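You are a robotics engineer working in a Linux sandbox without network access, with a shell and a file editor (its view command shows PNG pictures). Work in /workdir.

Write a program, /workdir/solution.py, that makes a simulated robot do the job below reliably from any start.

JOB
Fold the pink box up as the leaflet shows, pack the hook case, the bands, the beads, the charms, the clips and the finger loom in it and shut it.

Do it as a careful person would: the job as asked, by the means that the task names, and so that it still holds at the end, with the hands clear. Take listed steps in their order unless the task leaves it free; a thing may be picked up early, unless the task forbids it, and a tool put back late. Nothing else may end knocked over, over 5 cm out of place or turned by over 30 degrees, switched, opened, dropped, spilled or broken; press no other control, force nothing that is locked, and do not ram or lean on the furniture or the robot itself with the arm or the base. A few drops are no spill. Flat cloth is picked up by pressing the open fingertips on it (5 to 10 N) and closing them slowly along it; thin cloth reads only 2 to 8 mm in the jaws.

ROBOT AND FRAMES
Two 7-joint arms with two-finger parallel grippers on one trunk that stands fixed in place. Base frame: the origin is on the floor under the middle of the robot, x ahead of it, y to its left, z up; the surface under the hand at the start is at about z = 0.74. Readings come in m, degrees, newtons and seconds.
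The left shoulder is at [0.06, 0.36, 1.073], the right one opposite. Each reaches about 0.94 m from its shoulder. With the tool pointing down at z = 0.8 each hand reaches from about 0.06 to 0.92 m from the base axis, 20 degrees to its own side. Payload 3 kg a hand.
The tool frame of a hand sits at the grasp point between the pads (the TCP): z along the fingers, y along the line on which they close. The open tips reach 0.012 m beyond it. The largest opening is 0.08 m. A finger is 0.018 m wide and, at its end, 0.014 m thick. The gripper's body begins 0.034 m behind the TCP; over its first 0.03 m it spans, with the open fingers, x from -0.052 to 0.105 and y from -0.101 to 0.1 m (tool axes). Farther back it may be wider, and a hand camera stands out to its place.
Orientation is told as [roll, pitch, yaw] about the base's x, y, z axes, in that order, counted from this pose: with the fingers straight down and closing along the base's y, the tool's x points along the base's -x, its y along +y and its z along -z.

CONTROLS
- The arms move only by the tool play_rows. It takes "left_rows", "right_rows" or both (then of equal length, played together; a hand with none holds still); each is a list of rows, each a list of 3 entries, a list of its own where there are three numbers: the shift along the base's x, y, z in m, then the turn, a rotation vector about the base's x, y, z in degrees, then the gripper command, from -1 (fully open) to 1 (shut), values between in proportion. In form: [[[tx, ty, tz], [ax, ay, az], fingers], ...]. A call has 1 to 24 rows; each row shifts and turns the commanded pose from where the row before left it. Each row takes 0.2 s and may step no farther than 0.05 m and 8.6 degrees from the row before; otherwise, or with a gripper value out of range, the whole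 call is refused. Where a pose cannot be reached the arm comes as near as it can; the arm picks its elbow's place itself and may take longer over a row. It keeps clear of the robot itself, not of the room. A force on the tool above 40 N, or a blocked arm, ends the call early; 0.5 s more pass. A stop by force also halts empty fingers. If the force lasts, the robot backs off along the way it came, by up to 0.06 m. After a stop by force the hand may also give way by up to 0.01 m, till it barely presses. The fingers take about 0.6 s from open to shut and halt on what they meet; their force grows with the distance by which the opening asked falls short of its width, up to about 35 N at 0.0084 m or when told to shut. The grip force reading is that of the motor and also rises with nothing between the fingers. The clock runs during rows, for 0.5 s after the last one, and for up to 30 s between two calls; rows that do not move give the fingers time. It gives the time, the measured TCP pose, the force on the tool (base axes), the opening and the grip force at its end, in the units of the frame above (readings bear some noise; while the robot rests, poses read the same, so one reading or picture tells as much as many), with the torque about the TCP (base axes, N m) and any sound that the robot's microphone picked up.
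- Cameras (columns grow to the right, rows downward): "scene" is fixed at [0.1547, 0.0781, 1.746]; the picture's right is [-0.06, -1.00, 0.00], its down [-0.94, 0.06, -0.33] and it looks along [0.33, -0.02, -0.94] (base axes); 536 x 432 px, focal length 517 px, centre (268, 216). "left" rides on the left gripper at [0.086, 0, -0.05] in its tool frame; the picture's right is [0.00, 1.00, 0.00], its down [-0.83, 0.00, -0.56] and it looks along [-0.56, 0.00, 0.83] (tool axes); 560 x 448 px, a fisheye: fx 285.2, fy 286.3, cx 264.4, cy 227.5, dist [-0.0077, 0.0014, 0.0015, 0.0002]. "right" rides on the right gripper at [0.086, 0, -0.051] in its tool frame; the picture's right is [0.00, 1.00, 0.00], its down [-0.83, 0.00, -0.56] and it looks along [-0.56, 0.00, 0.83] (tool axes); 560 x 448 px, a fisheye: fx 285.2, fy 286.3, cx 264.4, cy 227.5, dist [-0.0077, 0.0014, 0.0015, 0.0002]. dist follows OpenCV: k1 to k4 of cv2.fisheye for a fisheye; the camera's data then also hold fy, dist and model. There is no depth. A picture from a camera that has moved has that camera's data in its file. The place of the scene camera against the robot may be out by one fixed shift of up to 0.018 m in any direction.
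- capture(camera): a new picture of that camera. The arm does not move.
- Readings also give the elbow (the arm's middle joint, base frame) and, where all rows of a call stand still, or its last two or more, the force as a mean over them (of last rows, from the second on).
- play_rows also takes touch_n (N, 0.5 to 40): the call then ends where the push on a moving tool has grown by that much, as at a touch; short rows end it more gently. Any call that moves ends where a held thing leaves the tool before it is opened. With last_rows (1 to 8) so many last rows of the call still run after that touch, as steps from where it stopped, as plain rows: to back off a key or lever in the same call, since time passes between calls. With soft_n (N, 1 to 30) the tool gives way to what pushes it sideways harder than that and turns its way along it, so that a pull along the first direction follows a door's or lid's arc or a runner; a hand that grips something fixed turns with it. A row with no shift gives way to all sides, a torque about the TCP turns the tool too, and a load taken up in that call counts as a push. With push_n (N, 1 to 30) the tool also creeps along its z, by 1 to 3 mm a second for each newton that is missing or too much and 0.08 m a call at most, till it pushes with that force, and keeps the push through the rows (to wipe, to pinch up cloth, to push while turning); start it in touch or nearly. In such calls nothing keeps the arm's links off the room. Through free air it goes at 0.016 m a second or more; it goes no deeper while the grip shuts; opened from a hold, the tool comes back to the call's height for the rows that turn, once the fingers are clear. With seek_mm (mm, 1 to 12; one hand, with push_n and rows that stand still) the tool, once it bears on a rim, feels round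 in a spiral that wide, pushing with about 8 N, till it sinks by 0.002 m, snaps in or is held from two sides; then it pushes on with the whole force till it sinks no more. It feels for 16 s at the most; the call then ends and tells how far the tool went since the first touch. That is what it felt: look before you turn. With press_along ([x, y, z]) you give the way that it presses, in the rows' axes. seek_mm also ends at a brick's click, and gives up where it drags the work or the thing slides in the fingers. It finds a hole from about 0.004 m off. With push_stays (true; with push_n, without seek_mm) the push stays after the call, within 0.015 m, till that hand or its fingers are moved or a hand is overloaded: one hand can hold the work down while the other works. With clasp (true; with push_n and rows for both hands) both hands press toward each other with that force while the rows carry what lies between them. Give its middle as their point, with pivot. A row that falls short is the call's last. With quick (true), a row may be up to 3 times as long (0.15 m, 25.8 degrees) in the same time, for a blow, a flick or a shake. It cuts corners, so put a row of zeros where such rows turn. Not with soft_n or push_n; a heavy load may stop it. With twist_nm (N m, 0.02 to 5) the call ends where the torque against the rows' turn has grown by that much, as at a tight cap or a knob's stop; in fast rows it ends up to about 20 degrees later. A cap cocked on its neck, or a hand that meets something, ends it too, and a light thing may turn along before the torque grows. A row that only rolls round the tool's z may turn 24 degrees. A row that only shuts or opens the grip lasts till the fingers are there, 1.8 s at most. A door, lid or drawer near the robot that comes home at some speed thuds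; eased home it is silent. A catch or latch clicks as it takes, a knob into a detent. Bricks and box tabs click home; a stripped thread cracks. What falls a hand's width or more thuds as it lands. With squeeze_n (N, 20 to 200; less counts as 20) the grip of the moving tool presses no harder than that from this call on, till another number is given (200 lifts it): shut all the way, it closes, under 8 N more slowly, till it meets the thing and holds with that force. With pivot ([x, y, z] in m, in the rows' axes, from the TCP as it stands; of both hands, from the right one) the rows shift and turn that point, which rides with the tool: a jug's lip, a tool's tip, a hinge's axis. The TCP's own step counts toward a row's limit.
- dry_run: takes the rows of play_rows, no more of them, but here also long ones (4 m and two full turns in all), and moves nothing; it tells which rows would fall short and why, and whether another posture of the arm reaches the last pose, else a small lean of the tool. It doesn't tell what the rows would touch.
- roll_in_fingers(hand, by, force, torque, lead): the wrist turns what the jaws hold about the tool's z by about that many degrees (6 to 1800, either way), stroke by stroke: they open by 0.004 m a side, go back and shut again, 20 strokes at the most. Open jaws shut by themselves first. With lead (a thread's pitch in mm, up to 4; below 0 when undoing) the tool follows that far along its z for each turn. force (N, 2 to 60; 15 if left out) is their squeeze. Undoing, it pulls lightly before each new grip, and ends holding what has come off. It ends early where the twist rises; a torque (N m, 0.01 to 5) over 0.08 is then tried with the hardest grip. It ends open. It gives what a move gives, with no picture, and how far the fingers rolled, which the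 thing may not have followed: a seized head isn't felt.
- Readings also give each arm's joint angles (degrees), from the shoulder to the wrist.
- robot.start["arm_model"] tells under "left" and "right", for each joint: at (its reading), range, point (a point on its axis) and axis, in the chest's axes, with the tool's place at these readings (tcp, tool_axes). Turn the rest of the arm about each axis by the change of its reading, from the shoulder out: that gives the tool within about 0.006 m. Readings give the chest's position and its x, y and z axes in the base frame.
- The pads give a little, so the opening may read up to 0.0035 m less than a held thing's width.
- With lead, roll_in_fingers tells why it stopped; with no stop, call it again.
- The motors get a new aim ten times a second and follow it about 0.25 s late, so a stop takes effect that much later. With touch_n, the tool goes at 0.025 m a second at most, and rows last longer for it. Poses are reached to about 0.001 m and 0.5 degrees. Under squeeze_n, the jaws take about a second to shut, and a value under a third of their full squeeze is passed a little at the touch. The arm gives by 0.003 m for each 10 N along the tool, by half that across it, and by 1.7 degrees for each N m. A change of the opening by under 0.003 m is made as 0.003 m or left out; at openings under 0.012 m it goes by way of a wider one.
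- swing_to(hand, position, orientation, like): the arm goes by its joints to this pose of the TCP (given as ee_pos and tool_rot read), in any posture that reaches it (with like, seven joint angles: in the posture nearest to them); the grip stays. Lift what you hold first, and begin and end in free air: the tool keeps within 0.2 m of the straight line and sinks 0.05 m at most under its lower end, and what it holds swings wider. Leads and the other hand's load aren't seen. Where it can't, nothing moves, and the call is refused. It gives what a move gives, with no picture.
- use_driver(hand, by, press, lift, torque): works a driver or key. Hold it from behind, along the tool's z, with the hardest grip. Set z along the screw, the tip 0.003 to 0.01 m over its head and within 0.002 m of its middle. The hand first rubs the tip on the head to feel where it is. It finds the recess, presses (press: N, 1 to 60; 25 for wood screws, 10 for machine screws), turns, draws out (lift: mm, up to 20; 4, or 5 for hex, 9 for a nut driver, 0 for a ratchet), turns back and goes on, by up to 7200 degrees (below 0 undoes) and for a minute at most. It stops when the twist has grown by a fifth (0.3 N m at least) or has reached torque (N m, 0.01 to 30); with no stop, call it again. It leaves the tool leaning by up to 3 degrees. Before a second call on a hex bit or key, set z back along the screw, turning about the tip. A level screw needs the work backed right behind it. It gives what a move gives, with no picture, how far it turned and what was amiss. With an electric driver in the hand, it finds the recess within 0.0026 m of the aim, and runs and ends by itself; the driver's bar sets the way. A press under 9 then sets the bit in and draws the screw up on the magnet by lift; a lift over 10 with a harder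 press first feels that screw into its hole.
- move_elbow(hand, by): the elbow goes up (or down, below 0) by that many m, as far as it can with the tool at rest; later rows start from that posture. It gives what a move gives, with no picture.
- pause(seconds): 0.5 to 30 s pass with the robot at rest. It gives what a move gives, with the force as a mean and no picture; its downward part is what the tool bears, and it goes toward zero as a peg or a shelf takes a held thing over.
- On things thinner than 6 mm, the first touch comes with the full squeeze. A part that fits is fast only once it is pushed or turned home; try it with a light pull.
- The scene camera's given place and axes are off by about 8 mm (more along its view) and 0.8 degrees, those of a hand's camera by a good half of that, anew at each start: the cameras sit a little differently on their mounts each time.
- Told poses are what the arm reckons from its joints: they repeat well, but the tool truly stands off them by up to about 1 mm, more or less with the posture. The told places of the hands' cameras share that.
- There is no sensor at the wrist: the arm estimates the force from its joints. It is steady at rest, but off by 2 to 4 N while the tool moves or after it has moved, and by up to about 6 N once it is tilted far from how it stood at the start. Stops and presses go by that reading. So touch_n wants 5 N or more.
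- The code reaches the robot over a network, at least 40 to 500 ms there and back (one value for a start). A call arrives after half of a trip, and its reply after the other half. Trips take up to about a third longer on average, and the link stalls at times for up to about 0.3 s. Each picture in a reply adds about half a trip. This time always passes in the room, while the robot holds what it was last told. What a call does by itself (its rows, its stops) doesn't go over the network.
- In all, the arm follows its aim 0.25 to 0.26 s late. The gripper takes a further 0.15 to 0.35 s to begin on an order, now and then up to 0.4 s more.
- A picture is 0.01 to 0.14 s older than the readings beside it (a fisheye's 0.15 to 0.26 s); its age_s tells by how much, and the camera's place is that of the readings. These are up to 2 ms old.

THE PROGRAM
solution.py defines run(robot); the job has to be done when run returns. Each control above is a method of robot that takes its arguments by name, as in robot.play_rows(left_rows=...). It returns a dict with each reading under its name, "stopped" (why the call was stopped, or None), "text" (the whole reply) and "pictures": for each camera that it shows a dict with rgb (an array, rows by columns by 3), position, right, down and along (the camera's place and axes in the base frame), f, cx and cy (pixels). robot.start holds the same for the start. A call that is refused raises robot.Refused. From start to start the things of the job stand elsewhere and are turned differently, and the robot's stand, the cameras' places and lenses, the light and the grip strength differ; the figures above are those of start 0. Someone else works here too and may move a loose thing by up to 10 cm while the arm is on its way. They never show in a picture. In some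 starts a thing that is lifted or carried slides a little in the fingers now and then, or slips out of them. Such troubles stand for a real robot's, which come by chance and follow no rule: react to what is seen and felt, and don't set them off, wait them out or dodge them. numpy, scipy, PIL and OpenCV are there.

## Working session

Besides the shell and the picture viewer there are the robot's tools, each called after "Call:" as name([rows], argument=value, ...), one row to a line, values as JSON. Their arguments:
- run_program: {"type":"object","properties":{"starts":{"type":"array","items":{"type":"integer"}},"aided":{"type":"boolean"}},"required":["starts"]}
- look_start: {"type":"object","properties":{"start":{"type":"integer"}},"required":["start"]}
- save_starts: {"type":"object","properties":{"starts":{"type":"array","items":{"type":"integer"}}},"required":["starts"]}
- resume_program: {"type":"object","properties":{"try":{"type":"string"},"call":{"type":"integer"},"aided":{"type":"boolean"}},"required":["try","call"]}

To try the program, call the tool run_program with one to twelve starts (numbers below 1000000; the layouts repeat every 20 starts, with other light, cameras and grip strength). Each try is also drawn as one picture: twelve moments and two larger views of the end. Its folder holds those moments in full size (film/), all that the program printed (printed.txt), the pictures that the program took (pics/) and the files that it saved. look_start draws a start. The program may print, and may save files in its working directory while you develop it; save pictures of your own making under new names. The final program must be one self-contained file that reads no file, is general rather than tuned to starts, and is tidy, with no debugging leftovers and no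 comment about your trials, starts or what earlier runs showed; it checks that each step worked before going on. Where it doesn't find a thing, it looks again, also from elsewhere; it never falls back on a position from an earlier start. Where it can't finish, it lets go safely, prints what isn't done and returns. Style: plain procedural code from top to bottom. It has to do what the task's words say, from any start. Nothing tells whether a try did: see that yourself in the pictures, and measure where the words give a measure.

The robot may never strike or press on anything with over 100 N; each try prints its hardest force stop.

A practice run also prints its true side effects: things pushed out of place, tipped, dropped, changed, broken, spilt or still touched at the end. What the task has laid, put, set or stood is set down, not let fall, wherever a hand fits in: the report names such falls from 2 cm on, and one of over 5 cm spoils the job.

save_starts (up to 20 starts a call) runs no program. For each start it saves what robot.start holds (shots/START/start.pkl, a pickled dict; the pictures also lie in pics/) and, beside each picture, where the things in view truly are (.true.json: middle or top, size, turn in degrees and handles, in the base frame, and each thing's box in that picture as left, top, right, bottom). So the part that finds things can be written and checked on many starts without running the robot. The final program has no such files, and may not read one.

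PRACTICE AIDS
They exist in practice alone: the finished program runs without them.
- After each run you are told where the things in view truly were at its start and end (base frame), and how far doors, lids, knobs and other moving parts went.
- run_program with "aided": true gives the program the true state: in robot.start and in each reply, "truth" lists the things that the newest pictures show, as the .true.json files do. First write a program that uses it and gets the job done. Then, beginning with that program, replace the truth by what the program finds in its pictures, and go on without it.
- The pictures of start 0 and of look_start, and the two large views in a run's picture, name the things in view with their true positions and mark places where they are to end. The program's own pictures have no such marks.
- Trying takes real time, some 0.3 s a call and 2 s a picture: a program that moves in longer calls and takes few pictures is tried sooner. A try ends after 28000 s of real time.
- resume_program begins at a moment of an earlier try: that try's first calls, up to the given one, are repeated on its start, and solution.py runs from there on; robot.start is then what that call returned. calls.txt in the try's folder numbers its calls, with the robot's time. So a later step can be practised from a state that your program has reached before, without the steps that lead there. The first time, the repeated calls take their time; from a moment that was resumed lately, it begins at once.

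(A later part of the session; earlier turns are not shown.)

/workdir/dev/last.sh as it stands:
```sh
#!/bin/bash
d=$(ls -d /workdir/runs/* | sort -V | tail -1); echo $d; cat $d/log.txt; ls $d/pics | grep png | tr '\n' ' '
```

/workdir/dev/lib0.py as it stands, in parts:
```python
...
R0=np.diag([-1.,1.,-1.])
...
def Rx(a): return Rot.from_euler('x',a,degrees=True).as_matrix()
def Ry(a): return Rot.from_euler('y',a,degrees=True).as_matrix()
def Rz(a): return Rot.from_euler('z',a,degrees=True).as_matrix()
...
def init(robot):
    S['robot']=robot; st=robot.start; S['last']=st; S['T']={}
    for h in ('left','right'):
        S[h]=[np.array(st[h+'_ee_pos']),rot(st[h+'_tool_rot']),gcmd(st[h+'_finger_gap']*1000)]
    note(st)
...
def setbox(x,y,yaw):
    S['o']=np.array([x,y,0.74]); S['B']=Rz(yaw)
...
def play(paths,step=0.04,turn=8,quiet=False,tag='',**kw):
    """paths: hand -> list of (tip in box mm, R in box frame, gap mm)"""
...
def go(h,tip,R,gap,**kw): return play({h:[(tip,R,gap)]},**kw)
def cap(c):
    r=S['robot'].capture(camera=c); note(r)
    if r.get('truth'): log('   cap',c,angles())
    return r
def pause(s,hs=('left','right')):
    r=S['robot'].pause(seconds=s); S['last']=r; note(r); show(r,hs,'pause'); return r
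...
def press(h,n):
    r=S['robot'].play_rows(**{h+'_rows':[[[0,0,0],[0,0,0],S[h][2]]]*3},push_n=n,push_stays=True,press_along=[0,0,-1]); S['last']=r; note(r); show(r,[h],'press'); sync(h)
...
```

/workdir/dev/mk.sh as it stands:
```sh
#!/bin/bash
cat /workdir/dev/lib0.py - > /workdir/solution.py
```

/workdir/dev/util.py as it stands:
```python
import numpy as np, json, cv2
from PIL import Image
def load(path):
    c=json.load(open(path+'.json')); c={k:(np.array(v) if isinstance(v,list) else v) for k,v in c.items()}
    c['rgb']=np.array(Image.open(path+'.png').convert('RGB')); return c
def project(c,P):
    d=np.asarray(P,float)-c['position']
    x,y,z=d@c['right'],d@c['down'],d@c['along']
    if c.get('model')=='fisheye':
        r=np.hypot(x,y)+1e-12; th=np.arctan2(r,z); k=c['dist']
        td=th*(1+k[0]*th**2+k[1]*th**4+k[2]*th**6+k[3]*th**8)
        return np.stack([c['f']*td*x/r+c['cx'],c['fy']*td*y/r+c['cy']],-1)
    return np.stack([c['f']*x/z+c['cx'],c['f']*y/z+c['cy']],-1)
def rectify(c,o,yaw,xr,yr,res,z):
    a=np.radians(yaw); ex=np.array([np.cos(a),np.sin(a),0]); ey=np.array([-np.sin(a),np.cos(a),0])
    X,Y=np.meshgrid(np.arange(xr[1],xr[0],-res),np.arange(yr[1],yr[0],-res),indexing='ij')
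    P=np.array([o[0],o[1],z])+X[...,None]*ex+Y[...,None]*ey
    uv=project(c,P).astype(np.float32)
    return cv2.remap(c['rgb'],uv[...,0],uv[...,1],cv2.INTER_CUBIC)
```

View /workdir/runs/018_start0/film.png

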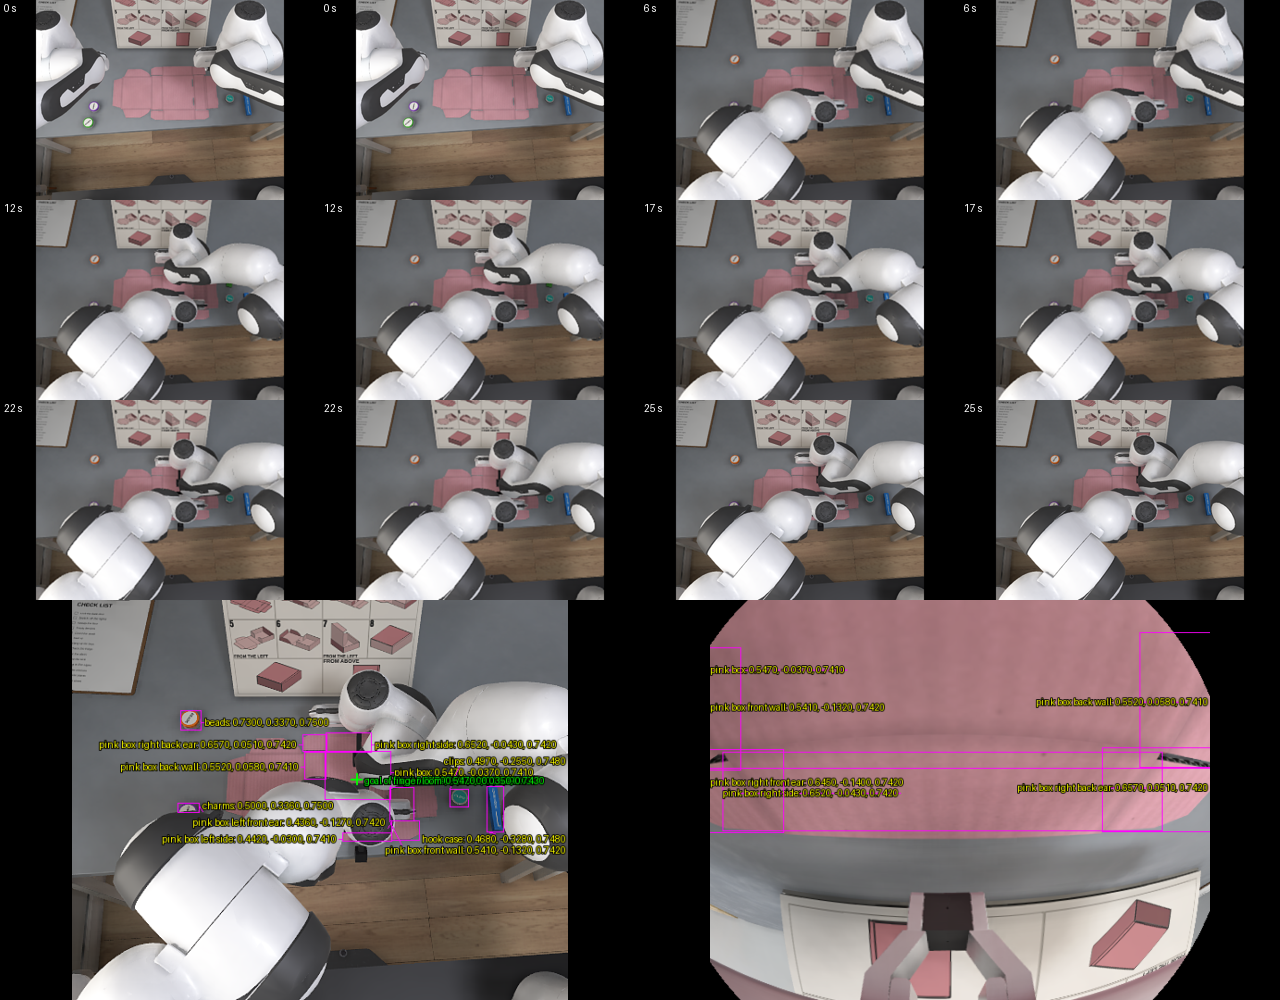

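```bash
cd /workdir; cat >> dev/lib0.py <<'E'
def V(s,a,phi,rho,psi,j,d,pre,gap=40,y=0,H=81.4,r=47.2,up=1):
    """contact corner of finger j (+1/-1/0), d mm above its end, on the side's edge at angle a"""
    t=np.radians(a)
    c=np.array([s*(H+r*np.cos(t)-up*1.5*np.sin(t)-pre*np.cos(t)),y+j*(gap/2+14),1.5+r*np.sin(t)+up*1.5*np.cos(t)-pre*np.sin(t)])
    R=Ry(-s*phi)@Rx(rho)@Rz(s*psi)@R0
    return (c-R@np.array([s*9,j*(gap/2+14),-d]),R,gap)
E
dev/mk.sh <<'E'
def run(robot):
    init(robot); setbox(0.547,-0.035,-3.4)
    RA=Ry(-30)@R0
    go('left',[-62,0,16],RA,70); go('left',[-62,0,8],RA,70,step=0.002); press('left',28)
    t,R,g=V(1,0,5,-1,5,1,4,-4)
    go('right',np.add(t,[3,0,30]),R,g,quiet=True); go('right',np.add(t,[0,0,5]),R,g)
    go('right',t,R,g,step=0.002)
    def p(*w,**k): play({'right':list(w)},**{'step':0.002,'turn':3,**k})
    p(V(1,0,5,-1,5,1,4,6))
    p(V(1,5,8,-1,5,1,4,6),V(1,10,11,-1,5,1,4,6),tag='lift')
    p(V(1,10,11,6,5,1,4,6),tag='roll')
    p(V(1,10,11,6,0,1,4,6),V(1,10,11,6,-5,-1,11,6),tag='swap')
    p(V(1,10,0,0,-5,-1,11,6),tag='level')
    p(V(1,15,-5,0,0,0,9,4,up=-1),tag='both')
    for a in (25,35,45,60,75,90):
        p(V(1,a,-10,0,0,0,9,2,up=-1),tag=f'a={a}',step=0.004)
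    for a in (75,60,45,30):
        p(V(1,a,-10,0,0,0,9,-1,up=-1),tag=f'a={a}',step=0.004)
    cap('right')
E
```

```text
(no output)
```

Call:
run_program(starts=[0], aided=true)

```text
start 0: the program ran to its end; ended at 35 s after 23 calls; force stops 0; side effects: kit box is still touched; picture: runs/019_start0/film.png
truly, at the start (base frame, m): pink box middle [0.547, -0.035, 0.741], turned -3.0 degrees; hook case middle [0.468, -0.328, 0.748], turned 177.0 degrees; pink box inside top [0.547, -0.034, 0.743], turned -3.0 degrees; bands middle [0.43, 0.358, 0.75], turned -51.0 degrees; beads middle [0.73, 0.337, 0.75], turned 147.0 degrees; charms middle [0.5, 0.336, 0.75], turned 171.0 degrees; clips middle [0.497, -0.255, 0.748], turned -115.0 degrees; finger loom middle [0.58, -0.271, 0.751], turned -18.0 degrees; pink box wall top middle [0.54, -0.157, 0.741], turned to -0.0 degrees (shut 90.0, open 0.0); pink box inner wall middle [0.538, -0.184, 0.741], turned to 0.0 degrees (shut 90.0, open 0.0); pink box front wall middle [0.541, -0.13, 0.741], turned to -0.0 degrees (shut 90.0, open 0.0); pink box lid flap middle [0.563, 0.235, 0.741], turned to 0.0 degrees (shut 90.0, open 0.0); pink box left front ear middle [0.436, -0.126, 0.741], turned to -0.0 degrees (shut 90.0, open 0.0); pink box right front ear middle [0.646, -0.139, 0.741], turned to -0.0 degrees (shut 90.0, open 0.0); pink box lid middle [0.558, 0.15, 0.741], turned to 0.0 degrees (shut 90.0, open 0.0); pink box left side middle [0.442, -0.029, 0.741], turned to -0.0 degrees (shut 90.0, open 0.0)
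truly, at the end (base frame, m): pink box middle [0.546, -0.037, 0.741], turned -4.0 degrees; pink box inside top [0.546, -0.035, 0.743], turned -4.0 degrees; bands middle [0.43, 0.358, 0.75], turned -51.0 degrees; beads middle [0.73, 0.337, 0.75], turned 147.0 degrees; charms middle [0.5, 0.336, 0.75], turned 171.0 degrees; clips middle [0.497, -0.255, 0.748], turned -115.0 degrees; finger loom middle [0.58, -0.271, 0.751], turned -18.0 degrees; pink box right side middle [0.645, -0.043, 0.758], turned to 43.5 degrees (shut 90.0, open 0.0); pink box left side middle [0.441, -0.03, 0.742], turned to 1.5 degrees (shut 90.0, open 0.0); pink box right back ear middle [0.65, 0.052, 0.758], turned to 0.0 degrees (shut 90.0, open 0.0); pink box left back ear middle [0.447, 0.064, 0.742], turned to 0.1 degrees (shut 90.0, open 0.0); pink box left front ear middle [0.435, -0.127, 0.742], turned to 0.0 degrees (shut 90.0, open 0.0); pink box right front ear middle [0.638, -0.14, 0.758], turned to -0.0 degrees (shut 90.0, open 0.0); pink box back wall middle [0.552, 0.059, 0.741], turned to 0.2 degrees (shut 90.0, open 0.0); pink box front wall middle [0.54, -0.132, 0.742], turned to 0.1 degrees (shut 90.0, open 0.0); pink box wall top middle [0.538, -0.158, 0.742], turned to -0.0 degrees (shut 90.0, open 0.0)
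truly, parts that move: pink box wall top turns from 90 (shut) to 0 (open) degrees: -0 at the start, -0 to -0 on the way, -0 at the end; pink box inner wall turns from 90 (shut) to 0 (open) degrees: 0 at the start, 0 to 0 on the way, -0 at the end; pink box front wall turns from 90 (shut) to 0 (open) degrees: -0 at the start, -0 to 0.1 on the way, 0.1 at the end; pink box lid flap turns from 90 (shut) to 0 (open) degrees: 0 at the start, 0 to 0 on the way, 0 at the end; pink box left front ear turns from 90 (shut) to 0 (open) degrees: -0 at the start, -0 to -0 on the way, 0 at the end; pink box right front ear turns from 90 (shut) to 0 (open) degrees: -0 at the start, -0 to -0 on the way, -0 at the end; pink box lid turns from 90 (shut) to 0 (open) degrees: 0 at the start, 0 to 0 on the way, 0 at the end; pink box left side turns from 90 (shut) to 0 (open) degrees: -0 at the start, -0 to 1.7 on the way, 1.5 at the end
```

```bash
cd /workdir; dev/last.sh
```

```text
/workdir/runs/019_start0
[2]  l tip[-61.7   0.4  15.8] F[0.8 0.7 0.9] gap 69.9/0.1   | box [0. 0. 1.] -3.0 0
[3]  l tip[-62.1   0.4   7.4] F[0.3 0.9 1.6] gap 69.9/0.0   | box [0. 0. 1.] -3.0 0
[4] press l tip[-61.8   0.2   6.9] F[-2.5  4.5 26.2] gap 70.2/0.3   | box [0. 0. 1.] -3.0 0
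[6]  r tip[144.9   1.7   7.1] F[0.3 0.2 0. ] gap 40.0/0.2   | box [0. 0. 1.] -3.0 0
[7]  r tip[144.7   1.6   1.3] F[ 2.   0.  -0.1] gap 40.0/0.0   | box [0. 0. 1.] -3.0 0
[8]  r tip[138.8   1.2   3.4] F[10.4  1.6 -1.8] gap 40.2/0.3  risi=2.3 | box [0. 0. 1.] -3.0 0
[9] lift r tip[137.6   0.6  11. ] F[12.3  1.5 -2.6] gap 40.2/0.5  risi=10.4 | box [ 0.1 -1.   1. ] -3.0 0
[10] roll r tip[138.2   1.    6.8] F[ 9.1 -0.1 -2.9] gap 40.0/0.0  risi=9.7 | box [ 0.1 -1.   1. ] -3.0 0
[11] swap r tip[137.9  -1.2   6.9] F[ 8.1 -0.  -3.5] gap 40.0/0.0  risi=9.8 | box [-0.9 -1.1  2. ] -4.0 0
[12] level r tip[137.5  -2.1   1.8] F[10.1 -3.3 -1.5] gap 40.0/0.0  risi=5.7 | box [-0.9 -1.1  1. ] -4.0 0
[13] both r tip[135.1  -1.4   4.2] F[12.1  0.  -3.5] gap 40.0/0.1  risi=9.7 | box [-0.9 -1.1  2. ] -4.0 0
[14] a=25 r tip[133.8  -1.6  11.6] F[10.1  0.3 -1.7] gap 40.0/0.0  bawa=0.6 lesi=1.7 risi=13.2 | box [-0.9 -1.1  4. ] -4.0 1
[15] a=35 r tip[129.7  -1.6  18.8] F[ 9.4  1.8 -0.7] gap 40.0/0.1  lesi=1.6 risi=29.6 | box [-0.9 -1.1  1. ] -4.0 0
[16] a=45 r tip[125.6  -1.2  25.4] F[ 8.7 -0.6 -0.4] gap 40.0/0.0  lesi=1.6 risi=39.2 | box [-0.9 -1.1  1. ] -4.0 0
[17] a=60 r tip[116.2  -1.2  34.1] F[8.6 0.9 3.3] gap 40.0/0.0  lesi=1.5 risi=55.2 | box [-0.9 -1.1  1. ] -4.0 0
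[18] a=75 r tip[103.5  -0.9  37.4] F[6.8 1.7 1.5] gap 40.2/0.7  lesi=1.5 risi=72.1 | box [-0.9 -1.1  1. ] -4.0 0
[19] a=90 r tip[91.  -1.6 37.8] F[ 4.7  0.2 -0.6] gap 40.0/0.0  lesi=1.5 risi=89.1 | box [-0.9 -2.1  1. ] -4.0 0
[20] a=75 r tip[102.2  -1.1  37.4] F[ 0.2 -0.7 -1.5] gap 40.0/0.2  lesi=1.5 risi=74.1 | box [-0.9 -2.1  1. ] -4.0 0
[21] a=60 r tip[114.2  -0.8  32.9] F[-0.3 -0.1  0.6] gap 40.2/0.1  lesi=1.5 risi=58.3 | box [-0.9 -2.1  1. ] -4.0 0
[22] a=45 r tip[123.3  -0.5  24.8] F[-1.1 -2.3  0.7] gap 40.0/0.1  lesi=1.5 risi=43.8 | box [-0.9 -2.1  1. ] -4.0 0
[23] a=30 r tip[130.    0.   14.5] F[-1.3 -1.   1.7] gap 40.0/0.0  lesi=1.5 risi=43.5 | box [-0.9 -2.1  1. ] -4.0 0
   cap right lesi=1.5 risi=43.5 | box [-0.9 -2.1  1. ] -4.0 0
000_left.png 000_right.png 000_scene.png 028_right.png 
```

```bash
cd /workdir; cat >> dev/lib0.py <<'E'
def F(s,a,rr,lean,gap=40,y=0,H=81.4,off=0):
    """finger's inner bottom corner on the side's outer face, rr from the crease"""
    t=np.radians(a)
    c=np.array([s*(H+rr*np.cos(t)+(1.5+off)*np.sin(t)),y,1.5+rr*np.sin(t)-(1.5+off)*np.cos(t)])
    R=Ry(s*lean)@R0
    return (c-R@np.array([s*9,0,0]),R,gap)
E
dev/mk.sh <<'E'
def run(robot):
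    init(robot); setbox(0.547,-0.035,-3.4)
    def p(*w,**k): play({'right':list(w)},**{'step':0.008,'turn':5,**k})
    def arc(a0,a1,**k): p(*[F(1,a,38,25) for a in np.linspace(a0,a1,int(abs(a1-a0)/10)+2)],**k)
    p(F(1,30,40,25,off=3)); 
    for hold in (0,30,90):
        arc(40,90,tag='in')
        for i in range(hold//30): pause(30,('right',))
        arc(90,35,tag=f'out after {hold}')
    pause(30,('right',)); cap('right')
    for a in (110,130,150):
        arc(40,a,tag=f'in {a}'); arc(a,40,tag='out')
    cap('right')
E
```

```text
(no output)
```

Call:
resume_program(try="runs/019_start0", call=22, aided=true)

```text
start 0: the program ran to its end; ended at 222 s after 20 calls; force stops 0; side effects: kit box is still touched; picture: runs/020_start0/film.png
truly, at the start (base frame, m): pink box middle [0.547, -0.035, 0.741], turned -3.0 degrees; hook case middle [0.468, -0.328, 0.748], turned 177.0 degrees; pink box inside top [0.547, -0.034, 0.743], turned -3.0 degrees; bands middle [0.43, 0.358, 0.75], turned -51.0 degrees; beads middle [0.73, 0.337, 0.75], turned 147.0 degrees; charms middle [0.5, 0.336, 0.75], turned 171.0 degrees; clips middle [0.497, -0.255, 0.748], turned -115.0 degrees; finger loom middle [0.58, -0.271, 0.751], turned -18.0 degrees; pink box wall top middle [0.54, -0.157, 0.741], turned to -0.0 degrees (shut 90.0, open 0.0); pink box inner wall middle [0.538, -0.184, 0.741], turned to 0.0 degrees (shut 90.0, open 0.0); pink box front wall middle [0.541, -0.13, 0.741], turned to -0.0 degrees (shut 90.0, open 0.0); pink box lid flap middle [0.563, 0.235, 0.741], turned to 0.0 degrees (shut 90.0, open 0.0); pink box left front ear middle [0.436, -0.126, 0.741], turned to -0.0 degrees (shut 90.0, open 0.0); pink box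 right front ear middle [0.646, -0.139, 0.741], turned to -0.0 degrees (shut 90.0, open 0.0); pink box lid middle [0.558, 0.15, 0.741], turned to 0.0 degrees (shut 90.0, open 0.0); pink box left side middle [0.442, -0.029, 0.741], turned to -0.0 degrees (shut 90.0, open 0.0)
truly, at the end (base frame, m): pink box middle [0.547, -0.037, 0.741], turned -3.0 degrees; pink box inside top [0.547, -0.035, 0.743], turned -3.0 degrees; bands middle [0.43, 0.358, 0.75], turned -51.0 degrees; beads middle [0.73, 0.337, 0.75], turned 147.0 degrees; charms middle [0.5, 0.336, 0.75], turned 171.0 degrees; clips middle [0.497, -0.255, 0.748], turned -115.0 degrees; finger loom middle [0.58, -0.271, 0.751], turned -18.0 degrees; pink box right side middle [0.635, -0.043, 0.764], turned to 72.8 degrees (shut 90.0, open 0.0); pink box left side middle [0.442, -0.031, 0.742], turned to 1.3 degrees (shut 90.0, open 0.0); pink box right back ear middle [0.641, 0.052, 0.764], turned to -0.7 degrees (shut 90.0, open 0.0); pink box left back ear middle [0.448, 0.064, 0.742], turned to 0.1 degrees (shut 90.0, open 0.0); pink box left front ear middle [0.436, -0.128, 0.742], turned to 0.0 degrees (shut 90.0, open 0.0); pink box right front ear middle [0.629, -0.14, 0.764], turned to -0.7 degrees (shut 90.0, open 0.0); pink box back wall middle [0.552, 0.058, 0.742], turned to 0.2 degrees (shut 90.0, open 0.0); pink box front wall middle [0.541, -0.132, 0.742], turned to 0.1 degrees (shut 90.0, open 0.0); pink box wall top middle [0.539, -0.159, 0.742], turned to -0.0 degrees (shut 90.0, open 0.0)
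truly, parts that move: pink box wall top turns from 90 (shut) to 0 (open) degrees: -0 at the start, -0 to -0 on the way, -0 at the end; pink box inner wall turns from 90 (shut) to 0 (open) degrees: 0 at the start, 0 to 0 on the way, -0 at the end; pink box front wall turns from 90 (shut) to 0 (open) degrees: -0 at the start, -0 to 0.1 on the way, 0.1 at the end; pink box lid flap turns from 90 (shut) to 0 (open) degrees: 0 at the start, 0 to 0 on the way, 0 at the end; pink box left front ear turns from 90 (shut) to 0 (open) degrees: -0 at the start, -0 to -0 on the way, 0 at the end; pink box right front ear turns from 90 (shut) to 0 (open) degrees: -0 at the start, -7.5 to -0 on the way, -0.7 at the end; pink box lid turns from 90 (shut) to 0 (open) degrees: 0 at the start, 0 to 0 on the way, 0 at the end; pink box left side turns from 90 (shut) to 0 (open) degrees: -0 at the start, -0 to 1.7 on the way, 1.3 at the end
```

```bash
cd /workdir; dev/last.sh
```

```text
/workdir/runs/020_start0
[2]  r tip[126.8  -0.3  13.6] F[0.3 0.5 1.7] gap 40.0/0.0  lesi=1.5 risi=43.4 | box [-0.9 -2.1  1. ] -4.0 0
[3] in r tip[92.3 -0.2 36. ] F[ 2.5 -0.2 -0.7] gap 40.0/0.1  lesi=1.5 risi=86.5 | box [-0.9 -2.1  1. ] -4.0 0
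[4] out after 0 r tip[121.8  -0.1  18. ] F[1.2 0.6 0.4] gap 40.0/0.0  lesi=1.5 risi=45.1 | box [-0.9 -2.1  1. ] -4.0 0
[5] in r tip[91.8 -0.8 36.3] F[ 4.5  0.1 -2.3] gap 40.0/0.0  lesi=1.5 risi=87.3 | box [-0.9 -2.1  1. ] -4.0 0
[6] pause r tip[91.8 -0.8 36.3] F[ 4.7  0.2 -2.2] gap 40.0/0.0  lesi=1.5 risi=87.4 | box [-0.9 -2.1  1. ] -4.0 0
[7] out after 30 r tip[121.6  -0.7  18.1] F[-0.1  0.1  0.9] gap 40.0/0.0  lesi=1.5 risi=49.9 | box [-0.9 -2.1  1. ] -4.0 0
[8] in r tip[92.  -0.5 35.6] F[ 3.4 -1.8  1.2] gap 40.0/0.1  lesi=1.5 risi=87.4 | box [-0.9 -2.1  1. ] -3.0 0
[9] pause r tip[92.  -0.3 35.9] F[ 3.3 -1.7  1.2] gap 40.0/0.0  lesi=1.4 risi=87.5 | box [-0.9 -2.1  1. ] -3.0 0
[10] pause r tip[92.  -0.3 35.8] F[ 3.4 -1.8  1.2] gap 40.0/0.0  lesi=1.4 risi=87.5 | box [-0.9 -2.1  1. ] -3.0 0
[11] pause r tip[92.  -0.3 35.8] F[ 3.4 -1.7  1.1] gap 40.0/0.1  lesi=1.4 risi=87.5 | box [-0.9 -2.1  1. ] -3.0 0
[12] out after 90 r tip[121.5  -0.3  18. ] F[0.1 0.  1. ] gap 40.0/0.0  lesi=1.4 risi=50.0 | box [-0.9 -2.1  1. ] -3.0 0
[13] pause r tip[121.6  -0.3  18.3] F[ 0.3 -0.1  1. ] gap 40.0/0.1  lesi=1.3 risi=50.0 | box [ 0.1 -2.   1. ] -3.0 0
   cap right lesi=1.3 risi=50.0 | box [ 0.1 -2.   1. ] -3.0 0
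[15] in 110 r tip[79.4 -0.6 34.7] F[ 3.7 -0.7  1.1] gap 40.0/0.0  lesi=1.3 risi=106.7 | box [ 0.1 -2.   1. ] -3.0 0
[16] out r tip[119.8  -0.4  21.4] F[-0.2  0.7 -0.5] gap 40.0/0.1  lesi=1.3 risi=55.4 | box [ 0.1 -2.   1. ] -3.0 0
[17] in 130 r tip[67.3 -0.7 29. ] F[ 4.  -1.9  1.4] gap 40.2/0.5  lesi=1.3 risi=126.4 | box [ 0.1 -2.   1. ] -3.0 0
[18] out r tip[119.8  -0.5  20.8] F[-0.9 -0.1  0.1] gap 40.0/0.1  lesi=1.3 risi=64.4 | box [ 0.1 -2.   1. ] -3.0 0
[19] in 150 r tip[60.6 -0.3 23. ] F[8.8 0.3 7.1] gap 40.2/0.2  lesi=1.3 ribaea=-7.5 rifrea=-7.5 risi=139.4 | box [ 0.1 -2.   1. ] -3.0 0
[20] out r tip[119.9  -0.3  20.9] F[ 2.1 -0.9  0.3] gap 40.0/0.1  lesi=1.3 ribaea=-0.7 rifrea=-0.7 risi=72.8 | box [ 0.1 -2.   1. ] -3.0 0
   cap right lesi=1.3 ribaea=-0.7 rifrea=-0.7 risi=72.8 | box [ 0.1 -2.   1. ] -3.0 0
047_right.png 055_right.png 
```

```bash
cd /workdir; cat > dev/top.py <<'E'
import sys; sys.path.insert(0,'dev')
from util import *
import pickle
def top(k):
    cams=[load(f'shots/{k}/pics/000_{n}') for n in ('left','right')]
    res=0.003
    X,Y=np.meshgrid(np.arange(1.0,0.15,-res),np.arange(0.65,-0.55,-res),indexing='ij')
    P=np.stack([X,Y,np.full_like(X,0.74)],-1)
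    mid=(cams[0]['position'][1]+cams[1]['position'][1])/2
    out=np.zeros(X.shape+(3,),np.uint8)
    for c,m in zip(cams,(Y>mid,Y<=mid)):
        uv=project(c,P).astype(np.float32)
        im=cv2.remap(c['rgb'],uv[...,0],uv[...,1],cv2.INTER_LINEAR)
        out[m]=im[m]
    out=np.clip(out*(130/np.median(out[out>10])),0,255).astype(np.uint8)
    for x in np.arange(0.2,1.0,0.1):
        r=int((1.0-x)/res); out[r,::3]=(255,255,0); cv2.putText(out,f'{x:.1f}',(0,r),0,0.35,(255,255,0))
    for y in np.arange(-0.4,0.61,0.2):
        r=int((0.65-y)/res); out[::3,r]=(0,255,255) if abs(y)<0.01 else (255,255,0)
    cv2.putText(out,str(k),(360,20),0,0.7,(0,255,0),2)
    return out
ims=[top(k) for k in range(20)]
Image.fromarray(np.vstack([np.hstack(ims[i*4:i*4+4]) for i in range(5)])).save('view/top.png')
for k in range(20):
    T={}
    for n in ('scene','left','right'):
        for t in json.load(open(f'shots/{k}/pics/000_{n}.true.json'))['things']: T[t['name']]=t
    b=T['pink box']; a=np.radians(b['yaw']); B=np.array([[np.cos(a),np.sin(a)],[-np.sin(a),np.cos(a)]])
    print(k,b['centre'][:2],b['yaw'],' '.join(f"{n[:3]}{tuple(int(v) for v in B@(np.array(T[n]['centre'][:2])-b['centre'][:2])*1000)}" for n in ('hook case','clips','finger loom','bands','beads','charms') if n in T))
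E
python3 dev/top.py
```

```text
0 [0.547, -0.035] -3.0 hoo(-63, -296) cli(-38, -222) fin(45, -233) ban(-137, 386) bea(163, 381) cha(-66, 368)
1 [0.514, 0.048] 20.0 hoo(66, -349) cli(-80, -312) fin(-18, -238) ban(292, 266) bea(111, 325) cha(45, 378)
2 [0.435, -0.028] 5.0 hoo(35, -359) cli(-96, -317) fin(-24, -282) ban(-98, 262) bea(80, 352) cha(190, 238)
3 [0.563, 0.233] -165.0 hoo(-33, 358) cli(237, 381) fin(186, 175) ban(11, -242) bea(84, -276) cha(22, -330)
4 [0.613, -0.043] 1.0 hoo(-7, -334) cli(-97, -216) fin(-102, -297) ban(0, 437) bea(102, 299) cha(-104, 304)
5 [0.622, -0.101] -1.0 hoo(-51, -316) cli(-183, -215) fin(-45, -218) ban(-199, 362) bea(-86, 387) cha(129, 332)
6 [0.369, 0.067] -16.0 hoo(213, -125) cli(131, -221) fin(71, -311) ban(86, 466) bea(-91, 367) cha(-32, 435)
7 [0.417, -0.03] -7.0 hoo(121, -225) cli(-110, -223) fin(-33, -228) ban(-175, 290) bea(-10, 415) cha(-95, 356)
8 [0.604, -0.026] -16.0 hoo(182, -173) cli(-44, -243) fin(-160, -104) ban(-183, 59) bea(-218, 365) cha(-134, 283)
9 [0.469, 0.052] 2.0 hoo(19, -307) cli(-164, -182) fin(-52, -248) ban(-97, 414) bea(4, 504) cha(7, 364)
10 [0.379, 0.131] -22.0 hoo(165, -332) cli(344, -184) fin(253, -116) ban(-11, 370) bea(-188, 251) cha(-102, 264)
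11 [0.469, 0.062] 3.0 hoo(58, -297) cli(47, -392) fin(-40, -491) ban(0, 388) bea(68, 369) cha(149, 213)
12 [0.508, 0.004] -17.0 hoo(284, -228) cli(172, -252) fin(66, -223) ban(135, 402) bea(-162, 389) cha(-72, 361)
13 [0.454, 0.003] -6.0 hoo(-45, -408) cli(115, -221) fin(33, -351) ban(-7, 338) bea(128, 282) cha(195, 318)
14 [0.577, 0.083] 19.0 hoo(-44, -296) cli(-169, -174) fin(-192, -227) ban(112, 350) bea(183, 209) cha(76, 429)
15 [0.394, 0.063] -6.0 hoo(102, -265) cli(-71, -303) fin(52, -431) ban(182, 264) bea(-129, 278) cha(-151, 156)
16 [0.405, -0.016] 18.0 hoo(-31, -284) cli(69, -225) fin(-116, -247) ban(36, 378) bea(225, 344) cha(128, 428)
17 [0.506, -0.051] 1.0 hoo(-93, -192) cli(117, -225) fin(-69, -280) ban(-95, 339) bea(135, 380) cha(-25, 442)
18 [0.44, -0.077] -156.0 hoo(157, 111) cli(256, 148) fin(213, 253) ban(3, -323) bea(-115, -323) cha(-241, -274)
19 [0.39, 0.061] 26.0 hoo(-72, -282) cli(-182, -150) fin(-212, -263) ban(136, 364) bea(320, 321) cha(266, 238)
```

View /workdir/view/top.png

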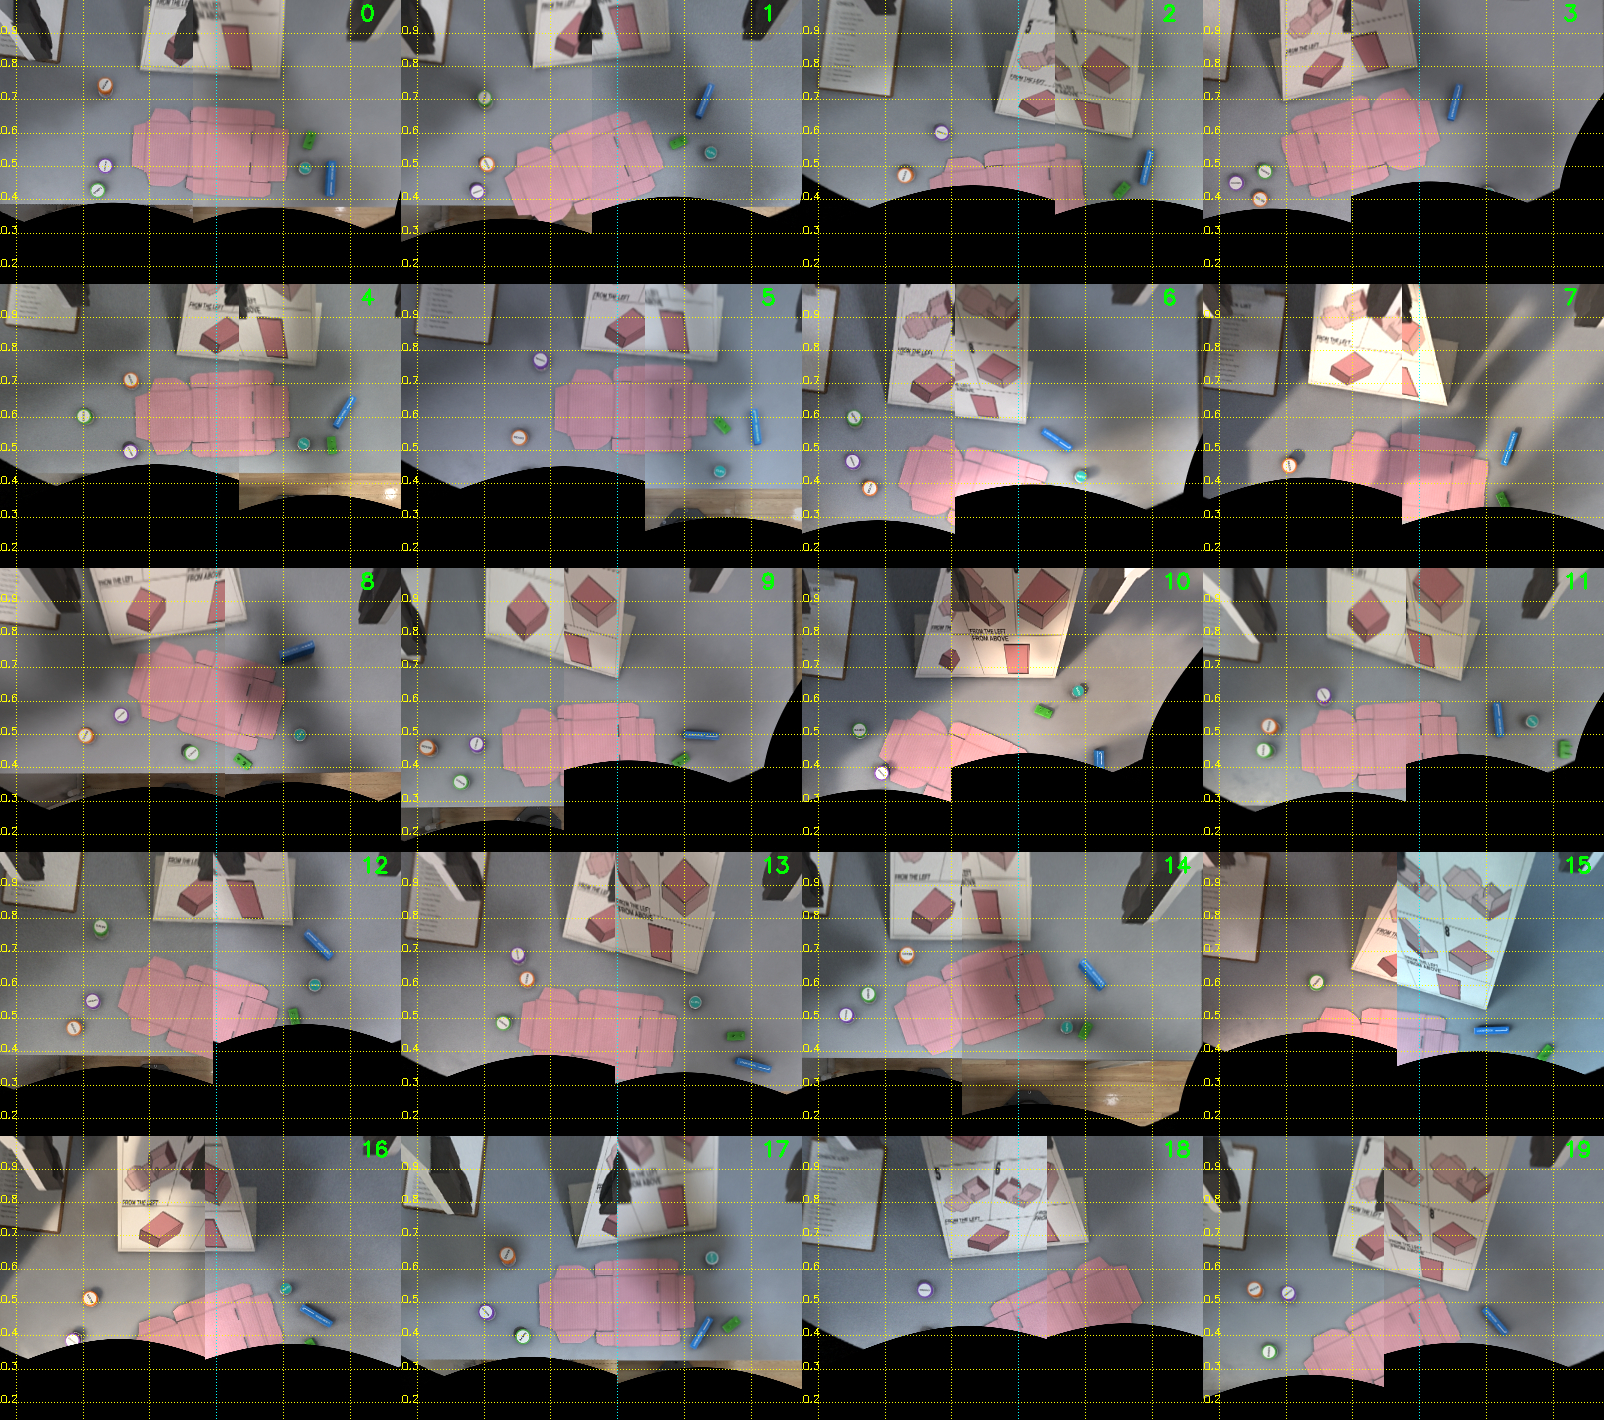

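```bash
cd /workdir; python3 - <<'E'
import json
for k in range(20):
    T={}
    for n in ('scene','left','right'):
        for t in json.load(open(f'shots/{k}/pics/000_{n}.true.json'))['things']: T[t['name']]=t
    print(k,T['pink box']['foot_top_z'],T['pink box']['size'],end='; ')
from PIL import Image
a=Image.open('runs/020_start0/pics/047_right.png'); b=Image.open('runs/020_start0/film/11_222s.png') if 0 else a
import glob
print(glob.glob('runs/020_start0/film/*'))
a.resize((1120,896),Image.LANCZOS).save('view/a.png')
E
```

```text
0 [0.74, 0.743] [0.163, 0.143, 0.003]; 1 [0.74, 0.743] [0.163, 0.143, 0.003]; 2 [0.74, 0.743] [0.163, 0.143, 0.003]; 3 [0.74, 0.743] [0.163, 0.143, 0.003]; 4 [0.74, 0.743] [0.163, 0.143, 0.003]; 5 [0.74, 0.743] [0.163, 0.143, 0.003]; 6 [0.74, 0.743] [0.163, 0.143, 0.003]; 7 [0.74, 0.743] [0.163, 0.143, 0.003]; 8 [0.74, 0.743] [0.163, 0.143, 0.003]; 9 [0.74, 0.743] [0.163, 0.143, 0.003]; 10 [0.74, 0.743] [0.163, 0.143, 0.003]; 11 [0.74, 0.743] [0.163, 0.143, 0.003]; 12 [0.74, 0.743] [0.163, 0.143, 0.003]; 13 [0.74, 0.743] [0.163, 0.143, 0.003]; 14 [0.74, 0.743] [0.163, 0.143, 0.003]; 15 [0.74, 0.743] [0.163, 0.143, 0.003]; 16 [0.74, 0.743] [0.163, 0.143, 0.003]; 17 [0.74, 0.743] [0.163, 0.143, 0.003]; 18 [0.74, 0.743] [0.163, 0.143, 0.003]; 19 [0.74, 0.743] [0.163, 0.143, 0.003]; ['runs/020_start0/film/02_13s.png', 'runs/020_start0/film/07_109s.png', 'runs/020_start0/film/01_6s.png', 'runs/020_start0/film/03_26s.png', 'runs/020_start0/film/06_74s.png', 'runs/020_start0/film/00_0s.png', 'runs/020_start0/film/08_140s.png', 'runs/020_start0/film/04_32s.png', 'runs/020_start0/film/05_39s.png', 'runs/020_start0/film/10_215s.png', 'runs/020_start0/film/09_204s.png', 'runs/020_start0/film/11_222s.png']
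```

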